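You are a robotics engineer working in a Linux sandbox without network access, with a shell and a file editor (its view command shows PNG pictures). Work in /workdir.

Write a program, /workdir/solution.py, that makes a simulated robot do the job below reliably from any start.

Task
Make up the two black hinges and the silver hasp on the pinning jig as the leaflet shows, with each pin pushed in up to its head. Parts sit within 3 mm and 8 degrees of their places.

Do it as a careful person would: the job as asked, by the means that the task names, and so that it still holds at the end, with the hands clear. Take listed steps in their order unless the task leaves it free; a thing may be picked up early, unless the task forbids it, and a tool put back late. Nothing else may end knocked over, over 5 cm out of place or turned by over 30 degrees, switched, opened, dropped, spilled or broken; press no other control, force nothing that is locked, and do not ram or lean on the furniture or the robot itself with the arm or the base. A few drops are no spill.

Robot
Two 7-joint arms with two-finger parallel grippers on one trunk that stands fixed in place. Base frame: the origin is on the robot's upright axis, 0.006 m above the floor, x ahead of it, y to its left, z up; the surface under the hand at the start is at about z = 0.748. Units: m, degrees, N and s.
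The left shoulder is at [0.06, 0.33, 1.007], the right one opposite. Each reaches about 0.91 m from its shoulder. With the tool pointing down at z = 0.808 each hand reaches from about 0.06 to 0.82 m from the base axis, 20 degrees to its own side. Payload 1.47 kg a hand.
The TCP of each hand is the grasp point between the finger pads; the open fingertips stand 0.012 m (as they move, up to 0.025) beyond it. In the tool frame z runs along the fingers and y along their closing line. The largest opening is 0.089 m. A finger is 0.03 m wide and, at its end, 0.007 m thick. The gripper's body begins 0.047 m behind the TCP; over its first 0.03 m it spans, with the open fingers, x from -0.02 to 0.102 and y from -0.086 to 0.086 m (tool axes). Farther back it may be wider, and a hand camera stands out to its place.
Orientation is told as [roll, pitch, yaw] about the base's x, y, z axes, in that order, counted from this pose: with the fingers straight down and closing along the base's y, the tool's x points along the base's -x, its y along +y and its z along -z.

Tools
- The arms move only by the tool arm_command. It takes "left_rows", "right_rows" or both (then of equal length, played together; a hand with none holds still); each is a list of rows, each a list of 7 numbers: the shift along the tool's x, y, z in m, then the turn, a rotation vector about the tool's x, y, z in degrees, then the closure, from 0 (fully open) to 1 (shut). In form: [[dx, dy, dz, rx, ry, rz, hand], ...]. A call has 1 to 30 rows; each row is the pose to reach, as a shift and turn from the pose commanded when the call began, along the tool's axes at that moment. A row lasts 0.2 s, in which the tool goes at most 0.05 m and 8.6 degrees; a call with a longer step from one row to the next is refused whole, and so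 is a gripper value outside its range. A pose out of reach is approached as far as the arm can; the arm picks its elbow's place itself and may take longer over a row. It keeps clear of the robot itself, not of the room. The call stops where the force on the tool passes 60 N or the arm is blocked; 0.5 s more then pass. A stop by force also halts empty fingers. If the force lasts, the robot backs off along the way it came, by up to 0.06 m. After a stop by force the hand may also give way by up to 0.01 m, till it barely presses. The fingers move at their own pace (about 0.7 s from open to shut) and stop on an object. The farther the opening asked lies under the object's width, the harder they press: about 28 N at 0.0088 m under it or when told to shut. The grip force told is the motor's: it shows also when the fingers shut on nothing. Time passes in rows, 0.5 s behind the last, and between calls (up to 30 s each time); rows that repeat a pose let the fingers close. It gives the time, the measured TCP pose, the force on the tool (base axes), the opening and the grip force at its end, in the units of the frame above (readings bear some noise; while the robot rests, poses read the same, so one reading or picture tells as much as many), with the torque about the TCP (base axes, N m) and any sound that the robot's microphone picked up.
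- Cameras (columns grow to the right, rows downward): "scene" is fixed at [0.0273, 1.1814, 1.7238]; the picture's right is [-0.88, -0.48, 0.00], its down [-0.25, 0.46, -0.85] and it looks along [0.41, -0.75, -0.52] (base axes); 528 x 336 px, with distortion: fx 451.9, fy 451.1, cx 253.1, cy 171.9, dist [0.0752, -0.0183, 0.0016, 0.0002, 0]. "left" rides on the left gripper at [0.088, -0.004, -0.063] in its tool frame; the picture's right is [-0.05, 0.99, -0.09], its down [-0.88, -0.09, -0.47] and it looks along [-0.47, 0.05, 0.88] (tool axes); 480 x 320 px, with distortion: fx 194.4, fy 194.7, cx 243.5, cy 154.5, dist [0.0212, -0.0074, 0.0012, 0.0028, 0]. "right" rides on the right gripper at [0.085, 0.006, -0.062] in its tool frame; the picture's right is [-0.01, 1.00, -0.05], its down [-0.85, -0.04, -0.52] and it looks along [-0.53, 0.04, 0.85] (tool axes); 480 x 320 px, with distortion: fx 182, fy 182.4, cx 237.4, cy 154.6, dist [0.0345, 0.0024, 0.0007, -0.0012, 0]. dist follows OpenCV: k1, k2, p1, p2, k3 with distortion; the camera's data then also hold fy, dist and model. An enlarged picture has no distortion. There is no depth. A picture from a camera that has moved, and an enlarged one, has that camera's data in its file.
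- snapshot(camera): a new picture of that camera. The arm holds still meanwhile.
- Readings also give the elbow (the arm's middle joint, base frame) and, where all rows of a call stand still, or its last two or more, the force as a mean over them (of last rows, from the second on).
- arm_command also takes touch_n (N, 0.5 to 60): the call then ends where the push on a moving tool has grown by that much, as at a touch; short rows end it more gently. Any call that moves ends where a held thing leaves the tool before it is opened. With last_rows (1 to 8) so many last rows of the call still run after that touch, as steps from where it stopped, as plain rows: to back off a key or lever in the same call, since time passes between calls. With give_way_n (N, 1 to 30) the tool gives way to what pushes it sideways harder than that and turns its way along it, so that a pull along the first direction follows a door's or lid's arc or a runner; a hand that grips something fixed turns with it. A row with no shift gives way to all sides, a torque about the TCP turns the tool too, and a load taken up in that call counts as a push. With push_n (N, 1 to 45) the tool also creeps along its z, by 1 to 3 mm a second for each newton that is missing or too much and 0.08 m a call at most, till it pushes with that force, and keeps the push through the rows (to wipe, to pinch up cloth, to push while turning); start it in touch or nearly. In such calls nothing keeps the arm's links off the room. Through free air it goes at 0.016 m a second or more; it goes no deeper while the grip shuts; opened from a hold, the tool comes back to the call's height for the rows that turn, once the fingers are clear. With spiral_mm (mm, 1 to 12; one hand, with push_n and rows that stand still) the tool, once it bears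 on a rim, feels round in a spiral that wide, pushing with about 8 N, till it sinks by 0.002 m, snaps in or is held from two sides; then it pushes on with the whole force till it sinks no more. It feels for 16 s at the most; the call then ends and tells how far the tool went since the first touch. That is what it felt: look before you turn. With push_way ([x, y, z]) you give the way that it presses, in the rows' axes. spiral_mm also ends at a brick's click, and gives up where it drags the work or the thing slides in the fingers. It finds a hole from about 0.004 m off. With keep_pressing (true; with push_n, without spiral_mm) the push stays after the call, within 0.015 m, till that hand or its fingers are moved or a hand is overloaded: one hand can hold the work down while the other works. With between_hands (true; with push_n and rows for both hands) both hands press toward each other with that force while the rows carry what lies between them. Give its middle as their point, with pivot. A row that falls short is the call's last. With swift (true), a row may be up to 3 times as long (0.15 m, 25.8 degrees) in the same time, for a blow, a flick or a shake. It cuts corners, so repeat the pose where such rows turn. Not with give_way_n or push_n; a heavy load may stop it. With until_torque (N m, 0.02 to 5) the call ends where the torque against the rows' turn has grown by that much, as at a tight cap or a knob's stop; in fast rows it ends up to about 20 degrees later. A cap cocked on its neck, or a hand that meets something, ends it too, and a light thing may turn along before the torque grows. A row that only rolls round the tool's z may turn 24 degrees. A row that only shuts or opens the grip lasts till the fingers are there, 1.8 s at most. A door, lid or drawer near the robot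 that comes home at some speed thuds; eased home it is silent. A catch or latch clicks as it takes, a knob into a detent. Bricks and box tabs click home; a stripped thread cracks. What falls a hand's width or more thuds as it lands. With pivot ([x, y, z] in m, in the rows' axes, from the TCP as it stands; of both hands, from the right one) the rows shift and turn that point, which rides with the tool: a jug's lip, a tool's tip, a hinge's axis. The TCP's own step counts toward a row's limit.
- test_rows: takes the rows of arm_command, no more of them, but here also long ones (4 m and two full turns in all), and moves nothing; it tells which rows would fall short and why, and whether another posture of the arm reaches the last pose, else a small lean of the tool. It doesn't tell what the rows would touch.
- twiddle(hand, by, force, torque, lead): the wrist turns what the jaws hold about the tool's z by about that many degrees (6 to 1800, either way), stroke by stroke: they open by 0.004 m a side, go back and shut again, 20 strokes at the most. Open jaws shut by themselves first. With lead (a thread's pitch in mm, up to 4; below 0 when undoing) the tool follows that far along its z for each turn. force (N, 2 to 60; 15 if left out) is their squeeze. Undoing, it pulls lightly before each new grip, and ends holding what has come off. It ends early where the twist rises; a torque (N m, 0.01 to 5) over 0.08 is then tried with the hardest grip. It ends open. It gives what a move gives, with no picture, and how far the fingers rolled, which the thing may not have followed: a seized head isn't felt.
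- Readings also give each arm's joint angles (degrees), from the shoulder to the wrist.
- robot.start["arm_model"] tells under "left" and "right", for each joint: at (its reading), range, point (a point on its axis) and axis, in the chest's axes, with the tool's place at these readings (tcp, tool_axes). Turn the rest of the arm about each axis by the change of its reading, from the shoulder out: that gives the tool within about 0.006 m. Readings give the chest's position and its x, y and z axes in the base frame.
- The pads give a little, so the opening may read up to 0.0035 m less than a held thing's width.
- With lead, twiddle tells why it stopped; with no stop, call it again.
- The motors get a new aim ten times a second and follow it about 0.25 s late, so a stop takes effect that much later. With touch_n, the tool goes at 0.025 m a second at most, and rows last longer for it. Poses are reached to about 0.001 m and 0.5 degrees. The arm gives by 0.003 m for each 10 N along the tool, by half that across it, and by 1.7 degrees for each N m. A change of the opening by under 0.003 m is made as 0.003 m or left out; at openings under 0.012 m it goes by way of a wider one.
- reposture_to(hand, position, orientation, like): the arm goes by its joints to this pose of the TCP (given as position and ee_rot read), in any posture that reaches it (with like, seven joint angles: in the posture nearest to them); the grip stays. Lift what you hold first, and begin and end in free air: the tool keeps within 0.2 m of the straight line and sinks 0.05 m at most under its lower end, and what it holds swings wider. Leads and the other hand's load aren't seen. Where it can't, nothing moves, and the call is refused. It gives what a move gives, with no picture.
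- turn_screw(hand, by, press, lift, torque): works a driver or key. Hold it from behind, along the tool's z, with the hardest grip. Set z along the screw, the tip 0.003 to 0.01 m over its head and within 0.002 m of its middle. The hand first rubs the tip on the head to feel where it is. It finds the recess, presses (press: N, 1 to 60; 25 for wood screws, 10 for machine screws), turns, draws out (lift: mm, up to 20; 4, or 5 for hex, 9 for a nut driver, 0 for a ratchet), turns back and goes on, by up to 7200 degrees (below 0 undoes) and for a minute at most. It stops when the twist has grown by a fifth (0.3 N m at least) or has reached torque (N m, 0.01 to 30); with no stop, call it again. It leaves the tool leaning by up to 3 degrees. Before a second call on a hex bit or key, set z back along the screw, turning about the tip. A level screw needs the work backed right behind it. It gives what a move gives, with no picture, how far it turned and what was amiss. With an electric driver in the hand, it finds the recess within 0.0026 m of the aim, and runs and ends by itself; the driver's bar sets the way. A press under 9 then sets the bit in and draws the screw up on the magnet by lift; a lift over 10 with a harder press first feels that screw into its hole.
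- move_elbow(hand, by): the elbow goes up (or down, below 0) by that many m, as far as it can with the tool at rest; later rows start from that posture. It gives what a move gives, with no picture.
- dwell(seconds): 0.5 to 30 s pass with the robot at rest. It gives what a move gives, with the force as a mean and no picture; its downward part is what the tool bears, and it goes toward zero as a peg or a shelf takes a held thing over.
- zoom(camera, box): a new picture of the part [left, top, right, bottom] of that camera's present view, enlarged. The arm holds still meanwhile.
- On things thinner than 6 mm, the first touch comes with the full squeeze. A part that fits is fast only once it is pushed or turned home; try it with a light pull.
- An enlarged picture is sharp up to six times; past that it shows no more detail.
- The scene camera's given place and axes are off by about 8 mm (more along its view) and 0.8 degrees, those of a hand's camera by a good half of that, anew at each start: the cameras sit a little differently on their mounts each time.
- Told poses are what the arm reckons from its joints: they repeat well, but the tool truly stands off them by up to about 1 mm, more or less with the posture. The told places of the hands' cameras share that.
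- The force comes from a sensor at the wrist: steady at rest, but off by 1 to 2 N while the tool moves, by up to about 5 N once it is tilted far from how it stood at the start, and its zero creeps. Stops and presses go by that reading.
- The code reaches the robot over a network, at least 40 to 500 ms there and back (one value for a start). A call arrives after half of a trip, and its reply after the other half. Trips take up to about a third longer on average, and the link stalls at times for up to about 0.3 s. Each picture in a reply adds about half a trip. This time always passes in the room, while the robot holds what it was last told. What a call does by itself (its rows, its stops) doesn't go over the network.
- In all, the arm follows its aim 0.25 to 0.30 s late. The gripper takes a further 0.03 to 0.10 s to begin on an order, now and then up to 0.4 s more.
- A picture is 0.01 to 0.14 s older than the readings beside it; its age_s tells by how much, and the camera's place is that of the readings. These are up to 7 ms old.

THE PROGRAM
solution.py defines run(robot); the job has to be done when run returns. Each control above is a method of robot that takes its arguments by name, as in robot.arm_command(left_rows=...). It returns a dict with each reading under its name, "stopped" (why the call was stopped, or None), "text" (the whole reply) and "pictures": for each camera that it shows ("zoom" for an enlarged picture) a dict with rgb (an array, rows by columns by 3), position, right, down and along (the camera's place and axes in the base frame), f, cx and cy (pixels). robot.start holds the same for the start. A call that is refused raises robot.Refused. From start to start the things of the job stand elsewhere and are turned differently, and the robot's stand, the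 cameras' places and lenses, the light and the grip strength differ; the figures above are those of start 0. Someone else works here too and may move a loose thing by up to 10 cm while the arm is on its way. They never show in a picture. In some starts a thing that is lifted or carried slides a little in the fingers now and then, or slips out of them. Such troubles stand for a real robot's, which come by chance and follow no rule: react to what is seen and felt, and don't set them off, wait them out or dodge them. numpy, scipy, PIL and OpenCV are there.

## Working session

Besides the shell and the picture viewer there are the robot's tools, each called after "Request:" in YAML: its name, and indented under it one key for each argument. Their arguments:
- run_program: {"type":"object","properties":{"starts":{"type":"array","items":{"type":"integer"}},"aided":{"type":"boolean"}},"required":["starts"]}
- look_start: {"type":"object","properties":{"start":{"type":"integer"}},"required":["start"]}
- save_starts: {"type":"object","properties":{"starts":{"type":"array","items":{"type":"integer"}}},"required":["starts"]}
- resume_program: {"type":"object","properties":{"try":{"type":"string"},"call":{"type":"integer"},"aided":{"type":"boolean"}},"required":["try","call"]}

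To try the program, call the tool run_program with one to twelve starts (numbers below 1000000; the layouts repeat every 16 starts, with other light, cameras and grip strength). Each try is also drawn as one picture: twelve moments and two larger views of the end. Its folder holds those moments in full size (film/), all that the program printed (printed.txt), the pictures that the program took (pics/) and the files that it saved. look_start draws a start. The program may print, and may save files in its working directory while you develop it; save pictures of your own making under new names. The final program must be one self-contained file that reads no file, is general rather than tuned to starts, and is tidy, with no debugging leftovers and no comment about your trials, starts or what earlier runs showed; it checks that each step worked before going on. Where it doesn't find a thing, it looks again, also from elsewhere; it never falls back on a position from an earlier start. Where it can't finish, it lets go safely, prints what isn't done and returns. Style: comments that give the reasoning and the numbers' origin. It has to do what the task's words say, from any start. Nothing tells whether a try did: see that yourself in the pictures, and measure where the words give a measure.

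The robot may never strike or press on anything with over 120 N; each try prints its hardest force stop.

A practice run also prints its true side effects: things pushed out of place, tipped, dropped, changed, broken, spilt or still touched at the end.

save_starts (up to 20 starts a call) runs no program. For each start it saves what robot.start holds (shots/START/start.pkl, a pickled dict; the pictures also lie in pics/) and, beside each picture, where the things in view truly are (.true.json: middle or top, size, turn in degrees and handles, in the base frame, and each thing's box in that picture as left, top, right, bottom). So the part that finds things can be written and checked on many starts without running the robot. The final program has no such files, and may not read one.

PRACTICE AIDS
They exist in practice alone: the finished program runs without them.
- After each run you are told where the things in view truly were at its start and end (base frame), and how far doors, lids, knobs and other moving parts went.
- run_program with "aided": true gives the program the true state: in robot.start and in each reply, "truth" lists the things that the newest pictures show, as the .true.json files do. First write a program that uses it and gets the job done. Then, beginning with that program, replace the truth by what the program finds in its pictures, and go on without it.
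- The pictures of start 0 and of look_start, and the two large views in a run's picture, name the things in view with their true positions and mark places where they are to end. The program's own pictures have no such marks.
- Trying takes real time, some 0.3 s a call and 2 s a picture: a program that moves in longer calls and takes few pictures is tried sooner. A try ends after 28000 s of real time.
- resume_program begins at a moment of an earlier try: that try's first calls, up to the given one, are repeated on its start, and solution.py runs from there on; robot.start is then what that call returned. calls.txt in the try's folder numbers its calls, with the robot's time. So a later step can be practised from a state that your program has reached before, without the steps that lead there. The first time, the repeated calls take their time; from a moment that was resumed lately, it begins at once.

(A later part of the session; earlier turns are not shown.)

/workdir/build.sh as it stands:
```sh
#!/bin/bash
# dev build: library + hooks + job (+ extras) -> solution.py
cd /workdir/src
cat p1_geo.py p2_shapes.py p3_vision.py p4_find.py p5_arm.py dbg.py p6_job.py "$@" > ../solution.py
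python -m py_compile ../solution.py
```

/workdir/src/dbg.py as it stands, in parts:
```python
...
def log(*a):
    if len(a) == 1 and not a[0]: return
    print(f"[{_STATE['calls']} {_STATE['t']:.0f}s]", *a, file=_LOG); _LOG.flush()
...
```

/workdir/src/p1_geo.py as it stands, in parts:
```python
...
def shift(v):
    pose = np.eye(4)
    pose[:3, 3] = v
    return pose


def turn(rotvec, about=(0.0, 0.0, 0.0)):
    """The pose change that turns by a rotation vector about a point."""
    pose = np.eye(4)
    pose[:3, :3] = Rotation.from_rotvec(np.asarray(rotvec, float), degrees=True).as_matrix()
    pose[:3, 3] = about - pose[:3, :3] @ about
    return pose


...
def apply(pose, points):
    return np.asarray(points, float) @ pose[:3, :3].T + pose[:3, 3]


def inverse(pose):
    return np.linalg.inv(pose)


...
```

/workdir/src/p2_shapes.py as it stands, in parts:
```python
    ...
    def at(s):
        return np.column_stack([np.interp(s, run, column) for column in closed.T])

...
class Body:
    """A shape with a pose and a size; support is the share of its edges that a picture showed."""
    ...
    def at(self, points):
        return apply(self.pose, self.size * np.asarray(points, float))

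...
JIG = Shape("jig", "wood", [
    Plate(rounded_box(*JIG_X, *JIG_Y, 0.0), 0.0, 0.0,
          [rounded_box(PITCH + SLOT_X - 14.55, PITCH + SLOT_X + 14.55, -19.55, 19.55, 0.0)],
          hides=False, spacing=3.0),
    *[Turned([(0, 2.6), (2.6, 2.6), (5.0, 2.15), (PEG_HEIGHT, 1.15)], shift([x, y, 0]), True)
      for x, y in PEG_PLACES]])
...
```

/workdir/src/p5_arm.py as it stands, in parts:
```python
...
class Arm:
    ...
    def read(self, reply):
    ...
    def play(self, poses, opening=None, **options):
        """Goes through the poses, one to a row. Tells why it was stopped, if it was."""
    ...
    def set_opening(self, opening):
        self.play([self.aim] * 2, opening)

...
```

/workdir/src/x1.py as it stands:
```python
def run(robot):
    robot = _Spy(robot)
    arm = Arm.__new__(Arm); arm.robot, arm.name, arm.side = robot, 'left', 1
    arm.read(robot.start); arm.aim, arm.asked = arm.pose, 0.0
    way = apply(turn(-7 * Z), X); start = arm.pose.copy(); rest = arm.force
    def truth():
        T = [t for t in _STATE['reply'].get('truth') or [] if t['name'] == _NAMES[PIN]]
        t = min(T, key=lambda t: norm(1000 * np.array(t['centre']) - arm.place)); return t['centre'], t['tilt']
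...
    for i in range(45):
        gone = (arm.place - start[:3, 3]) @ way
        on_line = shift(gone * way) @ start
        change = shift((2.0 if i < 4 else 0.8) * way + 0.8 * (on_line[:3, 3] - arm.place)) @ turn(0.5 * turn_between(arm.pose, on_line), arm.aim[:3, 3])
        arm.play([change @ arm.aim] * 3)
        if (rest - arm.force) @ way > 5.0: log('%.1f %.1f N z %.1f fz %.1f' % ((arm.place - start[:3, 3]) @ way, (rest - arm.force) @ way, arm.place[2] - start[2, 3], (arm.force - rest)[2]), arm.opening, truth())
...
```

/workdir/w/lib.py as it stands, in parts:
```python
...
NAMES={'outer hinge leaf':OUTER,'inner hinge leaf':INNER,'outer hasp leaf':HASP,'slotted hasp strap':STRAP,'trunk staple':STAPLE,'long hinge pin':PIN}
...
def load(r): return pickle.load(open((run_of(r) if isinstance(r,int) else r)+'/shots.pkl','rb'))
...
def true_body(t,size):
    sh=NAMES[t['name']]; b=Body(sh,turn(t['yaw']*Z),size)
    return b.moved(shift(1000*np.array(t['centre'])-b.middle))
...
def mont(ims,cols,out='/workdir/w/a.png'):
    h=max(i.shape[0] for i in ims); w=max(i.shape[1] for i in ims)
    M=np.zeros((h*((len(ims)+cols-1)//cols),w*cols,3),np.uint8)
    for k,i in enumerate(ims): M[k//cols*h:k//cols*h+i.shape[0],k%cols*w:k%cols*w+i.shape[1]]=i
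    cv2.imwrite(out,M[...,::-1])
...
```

```bash
cd /workdir
for r in 012_start19 012_start26 012_start31 015_start31; do echo $r; grep -oE "push [-0-9.]+ [-0-9.]+ N|gap [-0-9.]+" runs/$r/log.txt | sed 's/push //; s/ N//; s/ /:/' | tr '\n' ' ' | cut -c1-600; echo; done
python - <<'E'
s=open('/workdir/src/x1.py').read()
s=s.replace("    for i in range(45):","    w0 = np.array(robot.dwell(seconds=10)['left_force'])\n    for i in range(45):")
s=s.replace("        log('%.1f %.1f N","        if (rest - arm.force) @ way > 5.0: log('%.1f %.1f N")
s=s.replace("        if arm.stopped: break\n","""        if (rest - arm.force) @ way > 5.0: break
    arm.play([arm.pose] * 3); log('relaxed', truth())
    arm.set_opening(20.0); log('open', truth())
    w1 = np.array(robot.dwell(seconds=10)['left_force']); log('weight', w0, w1, truth())
    p = arm.pose.copy()
    arm.play([shift(12 * Z) @ p] * 3); arm.set_opening(0.0); log('up', truth())
    for h in (7, 5, 3):
        arm.play([shift(h * Z) @ p] * 4); log('pressed', h, truth(), robot.dwell(seconds=10)['left_force'])
        arm.play([shift(12 * Z) @ p] * 6); log('free', truth())
""")
open('/workdir/src/x1.py','w').write(s)
E
./build.sh x1.py
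```

```text
012_start19

012_start26
gap:25.53 gap:18.49 

012_start31
gap:10.52 

015_start31
1.7:0.4 5.5:-0.3 7.5:2.4 7.9:4.6 8.6:5.2 10.2:10.0 10.6:10.5 12.9:13.6 13.9:14.9 14.1:15.7 17.6:15.7 20.3:17.3 21.0:18.3 34.0:-0.2 gap:43.78 2.9:-0.2 5.9:0.3 6.8:5.1 7.7:6.0 8.2:11.0 8.3:12.5 8.6:15.6 8.8:17.3 9.1:19.2 10.0:19.6 13.5:19.7 17.7:19.3 20.6:19.7 24.3:19.9 26.3:21.2 27.5:23.9 27.8:24.5 28.4:28.9 30.0:29.3 33.2:29.9 36.5:29.6 40.9:29.8 41.4:35.0 gap:11.18 1.9:0.0 5.0:-0.1 6.8:5.5 7.0:6.9 7.3:9.0 7.2:11.0 7.5:13.2 7.7:16.1 7.8:16.6 8.5:23.0 8.8:23.9 14.3:21.0 14.9:21.2 17.0:21.5 17.2:21.5 19.6:22.0 gap:-0.08 
```

Request:
resume_program:
  try: "022_start28"
  call: 178
  aided: true

```text
start 28: the program ran to its end; ended at 333 s after 23 calls; force stops 0; side effects: none; picture: runs/024_start28/film.png
truly, at the start (base frame, m): outer hinge leaf middle [0.555, -0.103, 0.675], turned -139.0 degrees; inner hinge leaf middle [0.572, -0.348, 0.675], turned -123.0 degrees; long hinge pin middle [0.601, 0.176, 0.674], turned -116.0 degrees; outer hinge leaf middle [0.498, -0.152, 0.675], turned -139.0 degrees; inner hinge leaf middle [0.528, -0.417, 0.675], turned -123.0 degrees; long hinge pin middle [0.585, 0.142, 0.674], turned -116.0 degrees; outer hasp leaf middle [0.611, -0.054, 0.675], turned -139.0 degrees; slotted hasp strap middle [0.469, -0.509, 0.675], turned -123.0 degrees; long hinge pin middle [0.569, 0.109, 0.674], turned -116.0 degrees; trunk staple middle [0.417, -0.108, 0.66], turned 141.0 degrees; pin board middle [0.574, 0.117, 0.662], turned -116.0 degrees; outer leaf board middle [0.556, -0.102, 0.659], turned -139.0 degrees; large thumb nut middle [0.625, 0.389, 0.665], turned -118.0 degrees; inner leaf board middle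 [0.515, -0.437, 0.659], turned -123.0 degrees; large thumb nut middle [0.648, 0.433, 0.665], turned -118.0 degrees; leaflet middle [0.852, -0.228, 0.776], turned -99.0 degrees
truly, at the end (base frame, m): outer hinge leaf middle [0.555, -0.103, 0.675], turned -139.0 degrees; inner hinge leaf middle [0.693, -0.044, 0.682], turned -98.0 degrees; long hinge pin middle [0.601, 0.176, 0.674], turned -116.0 degrees; outer hinge leaf middle [0.697, -0.013, 0.682], turned -95.0 degrees; inner hinge leaf middle [0.528, -0.417, 0.675], turned -123.0 degrees; long hinge pin middle [0.585, 0.142, 0.674], turned -116.0 degrees; outer hasp leaf middle [0.611, -0.054, 0.675], turned -139.0 degrees; slotted hasp strap middle [0.469, -0.509, 0.675], turned -123.0 degrees; long hinge pin middle [0.65, -0.023, 0.673], turned -98.0 degrees; trunk staple middle [0.663, -0.286, 0.685], turned 83.0 degrees; outer leaf board middle [0.556, -0.102, 0.659], turned -139.0 degrees; pin board middle [0.574, 0.117, 0.662], turned -116.0 degrees; inner leaf board middle [0.515, -0.437, 0.659], turned -123.0 degrees; leaflet middle [0.852, -0.228, 0.776], turned -99.0 degrees; large thumb nut middle [0.625, 0.389, 0.665], turned -118.0 degrees; guide plate middle [0.762, 0.398, 0.673], turned 62.0 degrees
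```

```bash
cd /workdir; sed -E 's/^\[[0-9 s]*\]//; s/  +/ /g' runs/024_start28/log.txt | cut -c1-120
```

```text
 8.9 5.6 N z -0.1 fz -0.1 10.4 ([0.649, -0.023, 0.682], 90)
 relaxed ([0.649, -0.023, 0.682], 90)
 open ([0.65, -0.023, 0.673], 110)
 weight [ 0.4 -0.3 -0.5] [ 0.5 -0.4 -0.3] ([0.65, -0.023, 0.673], 110)
 up ([0.65, -0.023, 0.673], 110)
 pressed 7 ([0.65, -0.023, 0.673], 110) [0.2, -0.3, -0.3]
 free ([0.65, -0.023, 0.673], 110)
 pressed 5 ([0.65, -0.023, 0.673], 110) [0.2, -0.3, -0.3]
 free ([0.65, -0.023, 0.673], 110)
 pressed 3 ([0.65, -0.023, 0.673], 110) [0.4, -0.4, -0.6]
 free ([0.65, -0.023, 0.673], 110)
```

```bash
cd /workdir
cd w; python v.py /workdir/runs/022_start28 'c173-192' 3 1.0
```

```text
(no output)
```

View /workdir/w/a.png

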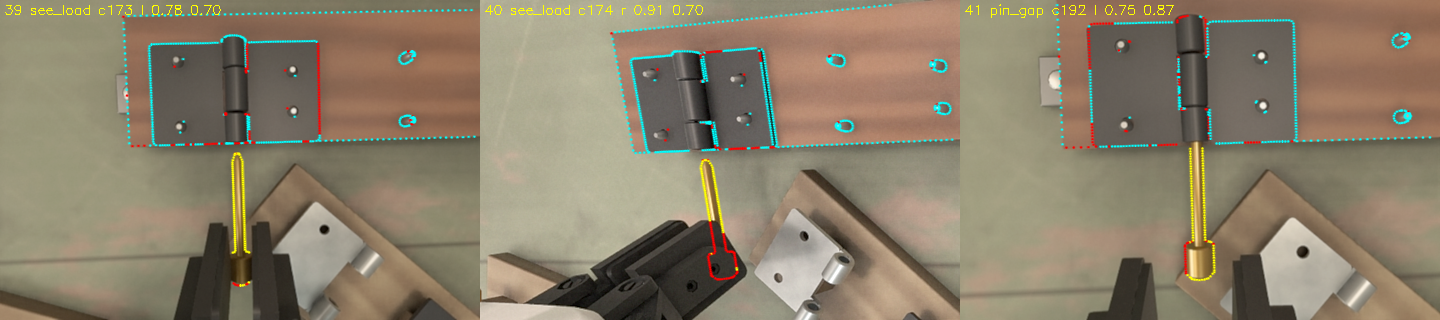

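```bash
cd /workdir/w; sed -n 1,25p t23.py | cut -c1-200; python - <<'E'
import pickle
L=pickle.load(open('layouts.pkl','rb')); print(type(L)); l=L[12]; print(type(l), (list(l.keys()) if isinstance(l,dict) else len(l))); print(str(l)[:500])
E
```

```text
# offline planner test on the true layouts
from lib import *
def log(*a): pass
def _b(b): return ''
exec(open('/workdir/src/p6_job.py').read())
L=pickle.load(open('layouts.pkl','rb')); J=pickle.load(open('jigs.pkl','rb')); F=pickle.load(open("fmounts.pkl","rb"))
class R: pass
for n in range(1,15):
    r=R(); r.start=pickle.load(open(f'/workdir/shots/{n}/start.pkl','rb')); job=Job(r)
    job.jig=Body(JIG,J[n+16][0],J[n+16][1]); B=[true_body(t,job.size) for t in L[n] if t['name'] in NAMES]
    for b in B: b.support=1
    job.note(B); S=load(n+16); P=[pic_of(s,F[n+16,s['hand']]) for s in S if s['tag']=='survey']
    job.spots=[q for q in bare_spots(P,job.table,65.) if not any(b.covers(q,85.) for b in job.loose if b.shape is not STAPLE)]
    line=f'{n} sp{len(job.spots)}:'; t0=time.time()
    def pick(arm,body,grip):
        global line
        job.loose=[o for o in job.loose if norm(o.middle-body.middle)>1]
        l,h=lean_and_heading(body.pose@grip); line+=f" {arm.name[0]}{norm(l):.0f}/{h:.0f}"
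    job.pick=pick; job.put_down=lambda arm,b:b
    for shape,place in STEPS:
        goal=job.on_jig(shape,place); line+=' |'+shape.name[:2]
        body=max([b for b in job.loose if b.shape is shape],key=lambda b:job.best_grip(b,goal)[0])
        try:
            if job.best_grip(body,goal)[0]<2: body=job.stage(body,goal); line+='>(%.0f,%.0f)'%tuple(body.middle[:2])
        except Trouble: line+=' FAIL'
<class 'dict'>
<class 'list'> 20
[{'name': 'outer hinge leaf', 'centre': [0.555, -0.103, 0.675], 'size': [0.041, 0.043, 0.01], 'yaw': -139.0, 'tilt': 0, 'foot_top_z': [0.67, 0.68]}, {'name': 'inner hinge leaf', 'centre': [0.572, -0.348, 0.675], 'size': [0.041, 0.043, 0.01], 'yaw': -123.0, 'tilt': 0, 'foot_top_z': [0.67, 0.68]}, {'name': 'long hinge pin', 'centre': [0.601, 0.176, 0.674], 'size': [0.01, 0.01, 0.056], 'yaw': -116.0, 'tilt': 91, 'foot_top_z': [0.668, 0.679]}, {'name': 'outer hinge leaf', 'centre': [0.498, -0.152, 0
```

```bash
cd /workdir/w; cat > t25.py <<'E'
# layouts in the jig's frame, with the pins' corridors
from lib import *
L=pickle.load(open('layouts.pkl','rb')); J=pickle.load(open('jigs.pkl','rb')); ims=[]
for n in range(16):
    if n+16 not in J: continue
    jig=Body(JIG,J[n+16][0],J[n+16][1]); s=jig.size; im=np.full((190,400,3),255,np.uint8); k=0.4
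    px=lambda P: np.int32(np.round((apply(inverse(jig.pose),P)[:,:2]*[k,-k]+[200,30])))
    cv2.fillConvexPoly(im,cv2.convexHull(px(jig.corners)),(200,150,120))
    for t in L[n]:
        if t['name'] not in NAMES and t['name']!='leaflet':
            h=500*np.array(t['size']); P=apply(shift(1000*np.array(t['centre']))@turn(t['yaw']*Z),[[a*h[0],b*h[1],0] for a,b in((1,1),(1,-1),(-1,-1),(-1,1))])
            cv2.polylines(im,[px(P)],True,(160,120,60) if 'board' in t['name'] else (0,160,0))
    for t in L[n]:
        if t['name'] in NAMES:
            b=true_body(t,s); cv2.fillConvexPoly(im,cv2.convexHull(px(b.corners)),{'black':(0,0,0),'silver':(120,140,255),'brass':(220,180,0)}[b.shape.colour])
    for x in (-115,0,115): cv2.polylines(im,[px(jig.at([[x-17,-25,0],[x+17,-25,0],[x+17,-105,0],[x-17,-105,0]]))],True,(255,0,0))
    cv2.putText(im,str(n),(4,14),0,0.5,(0,0,0)); im[-1]=im[:,-1]=0; ims.append(im)
mont(ims,4)
E
python t25.py
```

```text
(no output)
```

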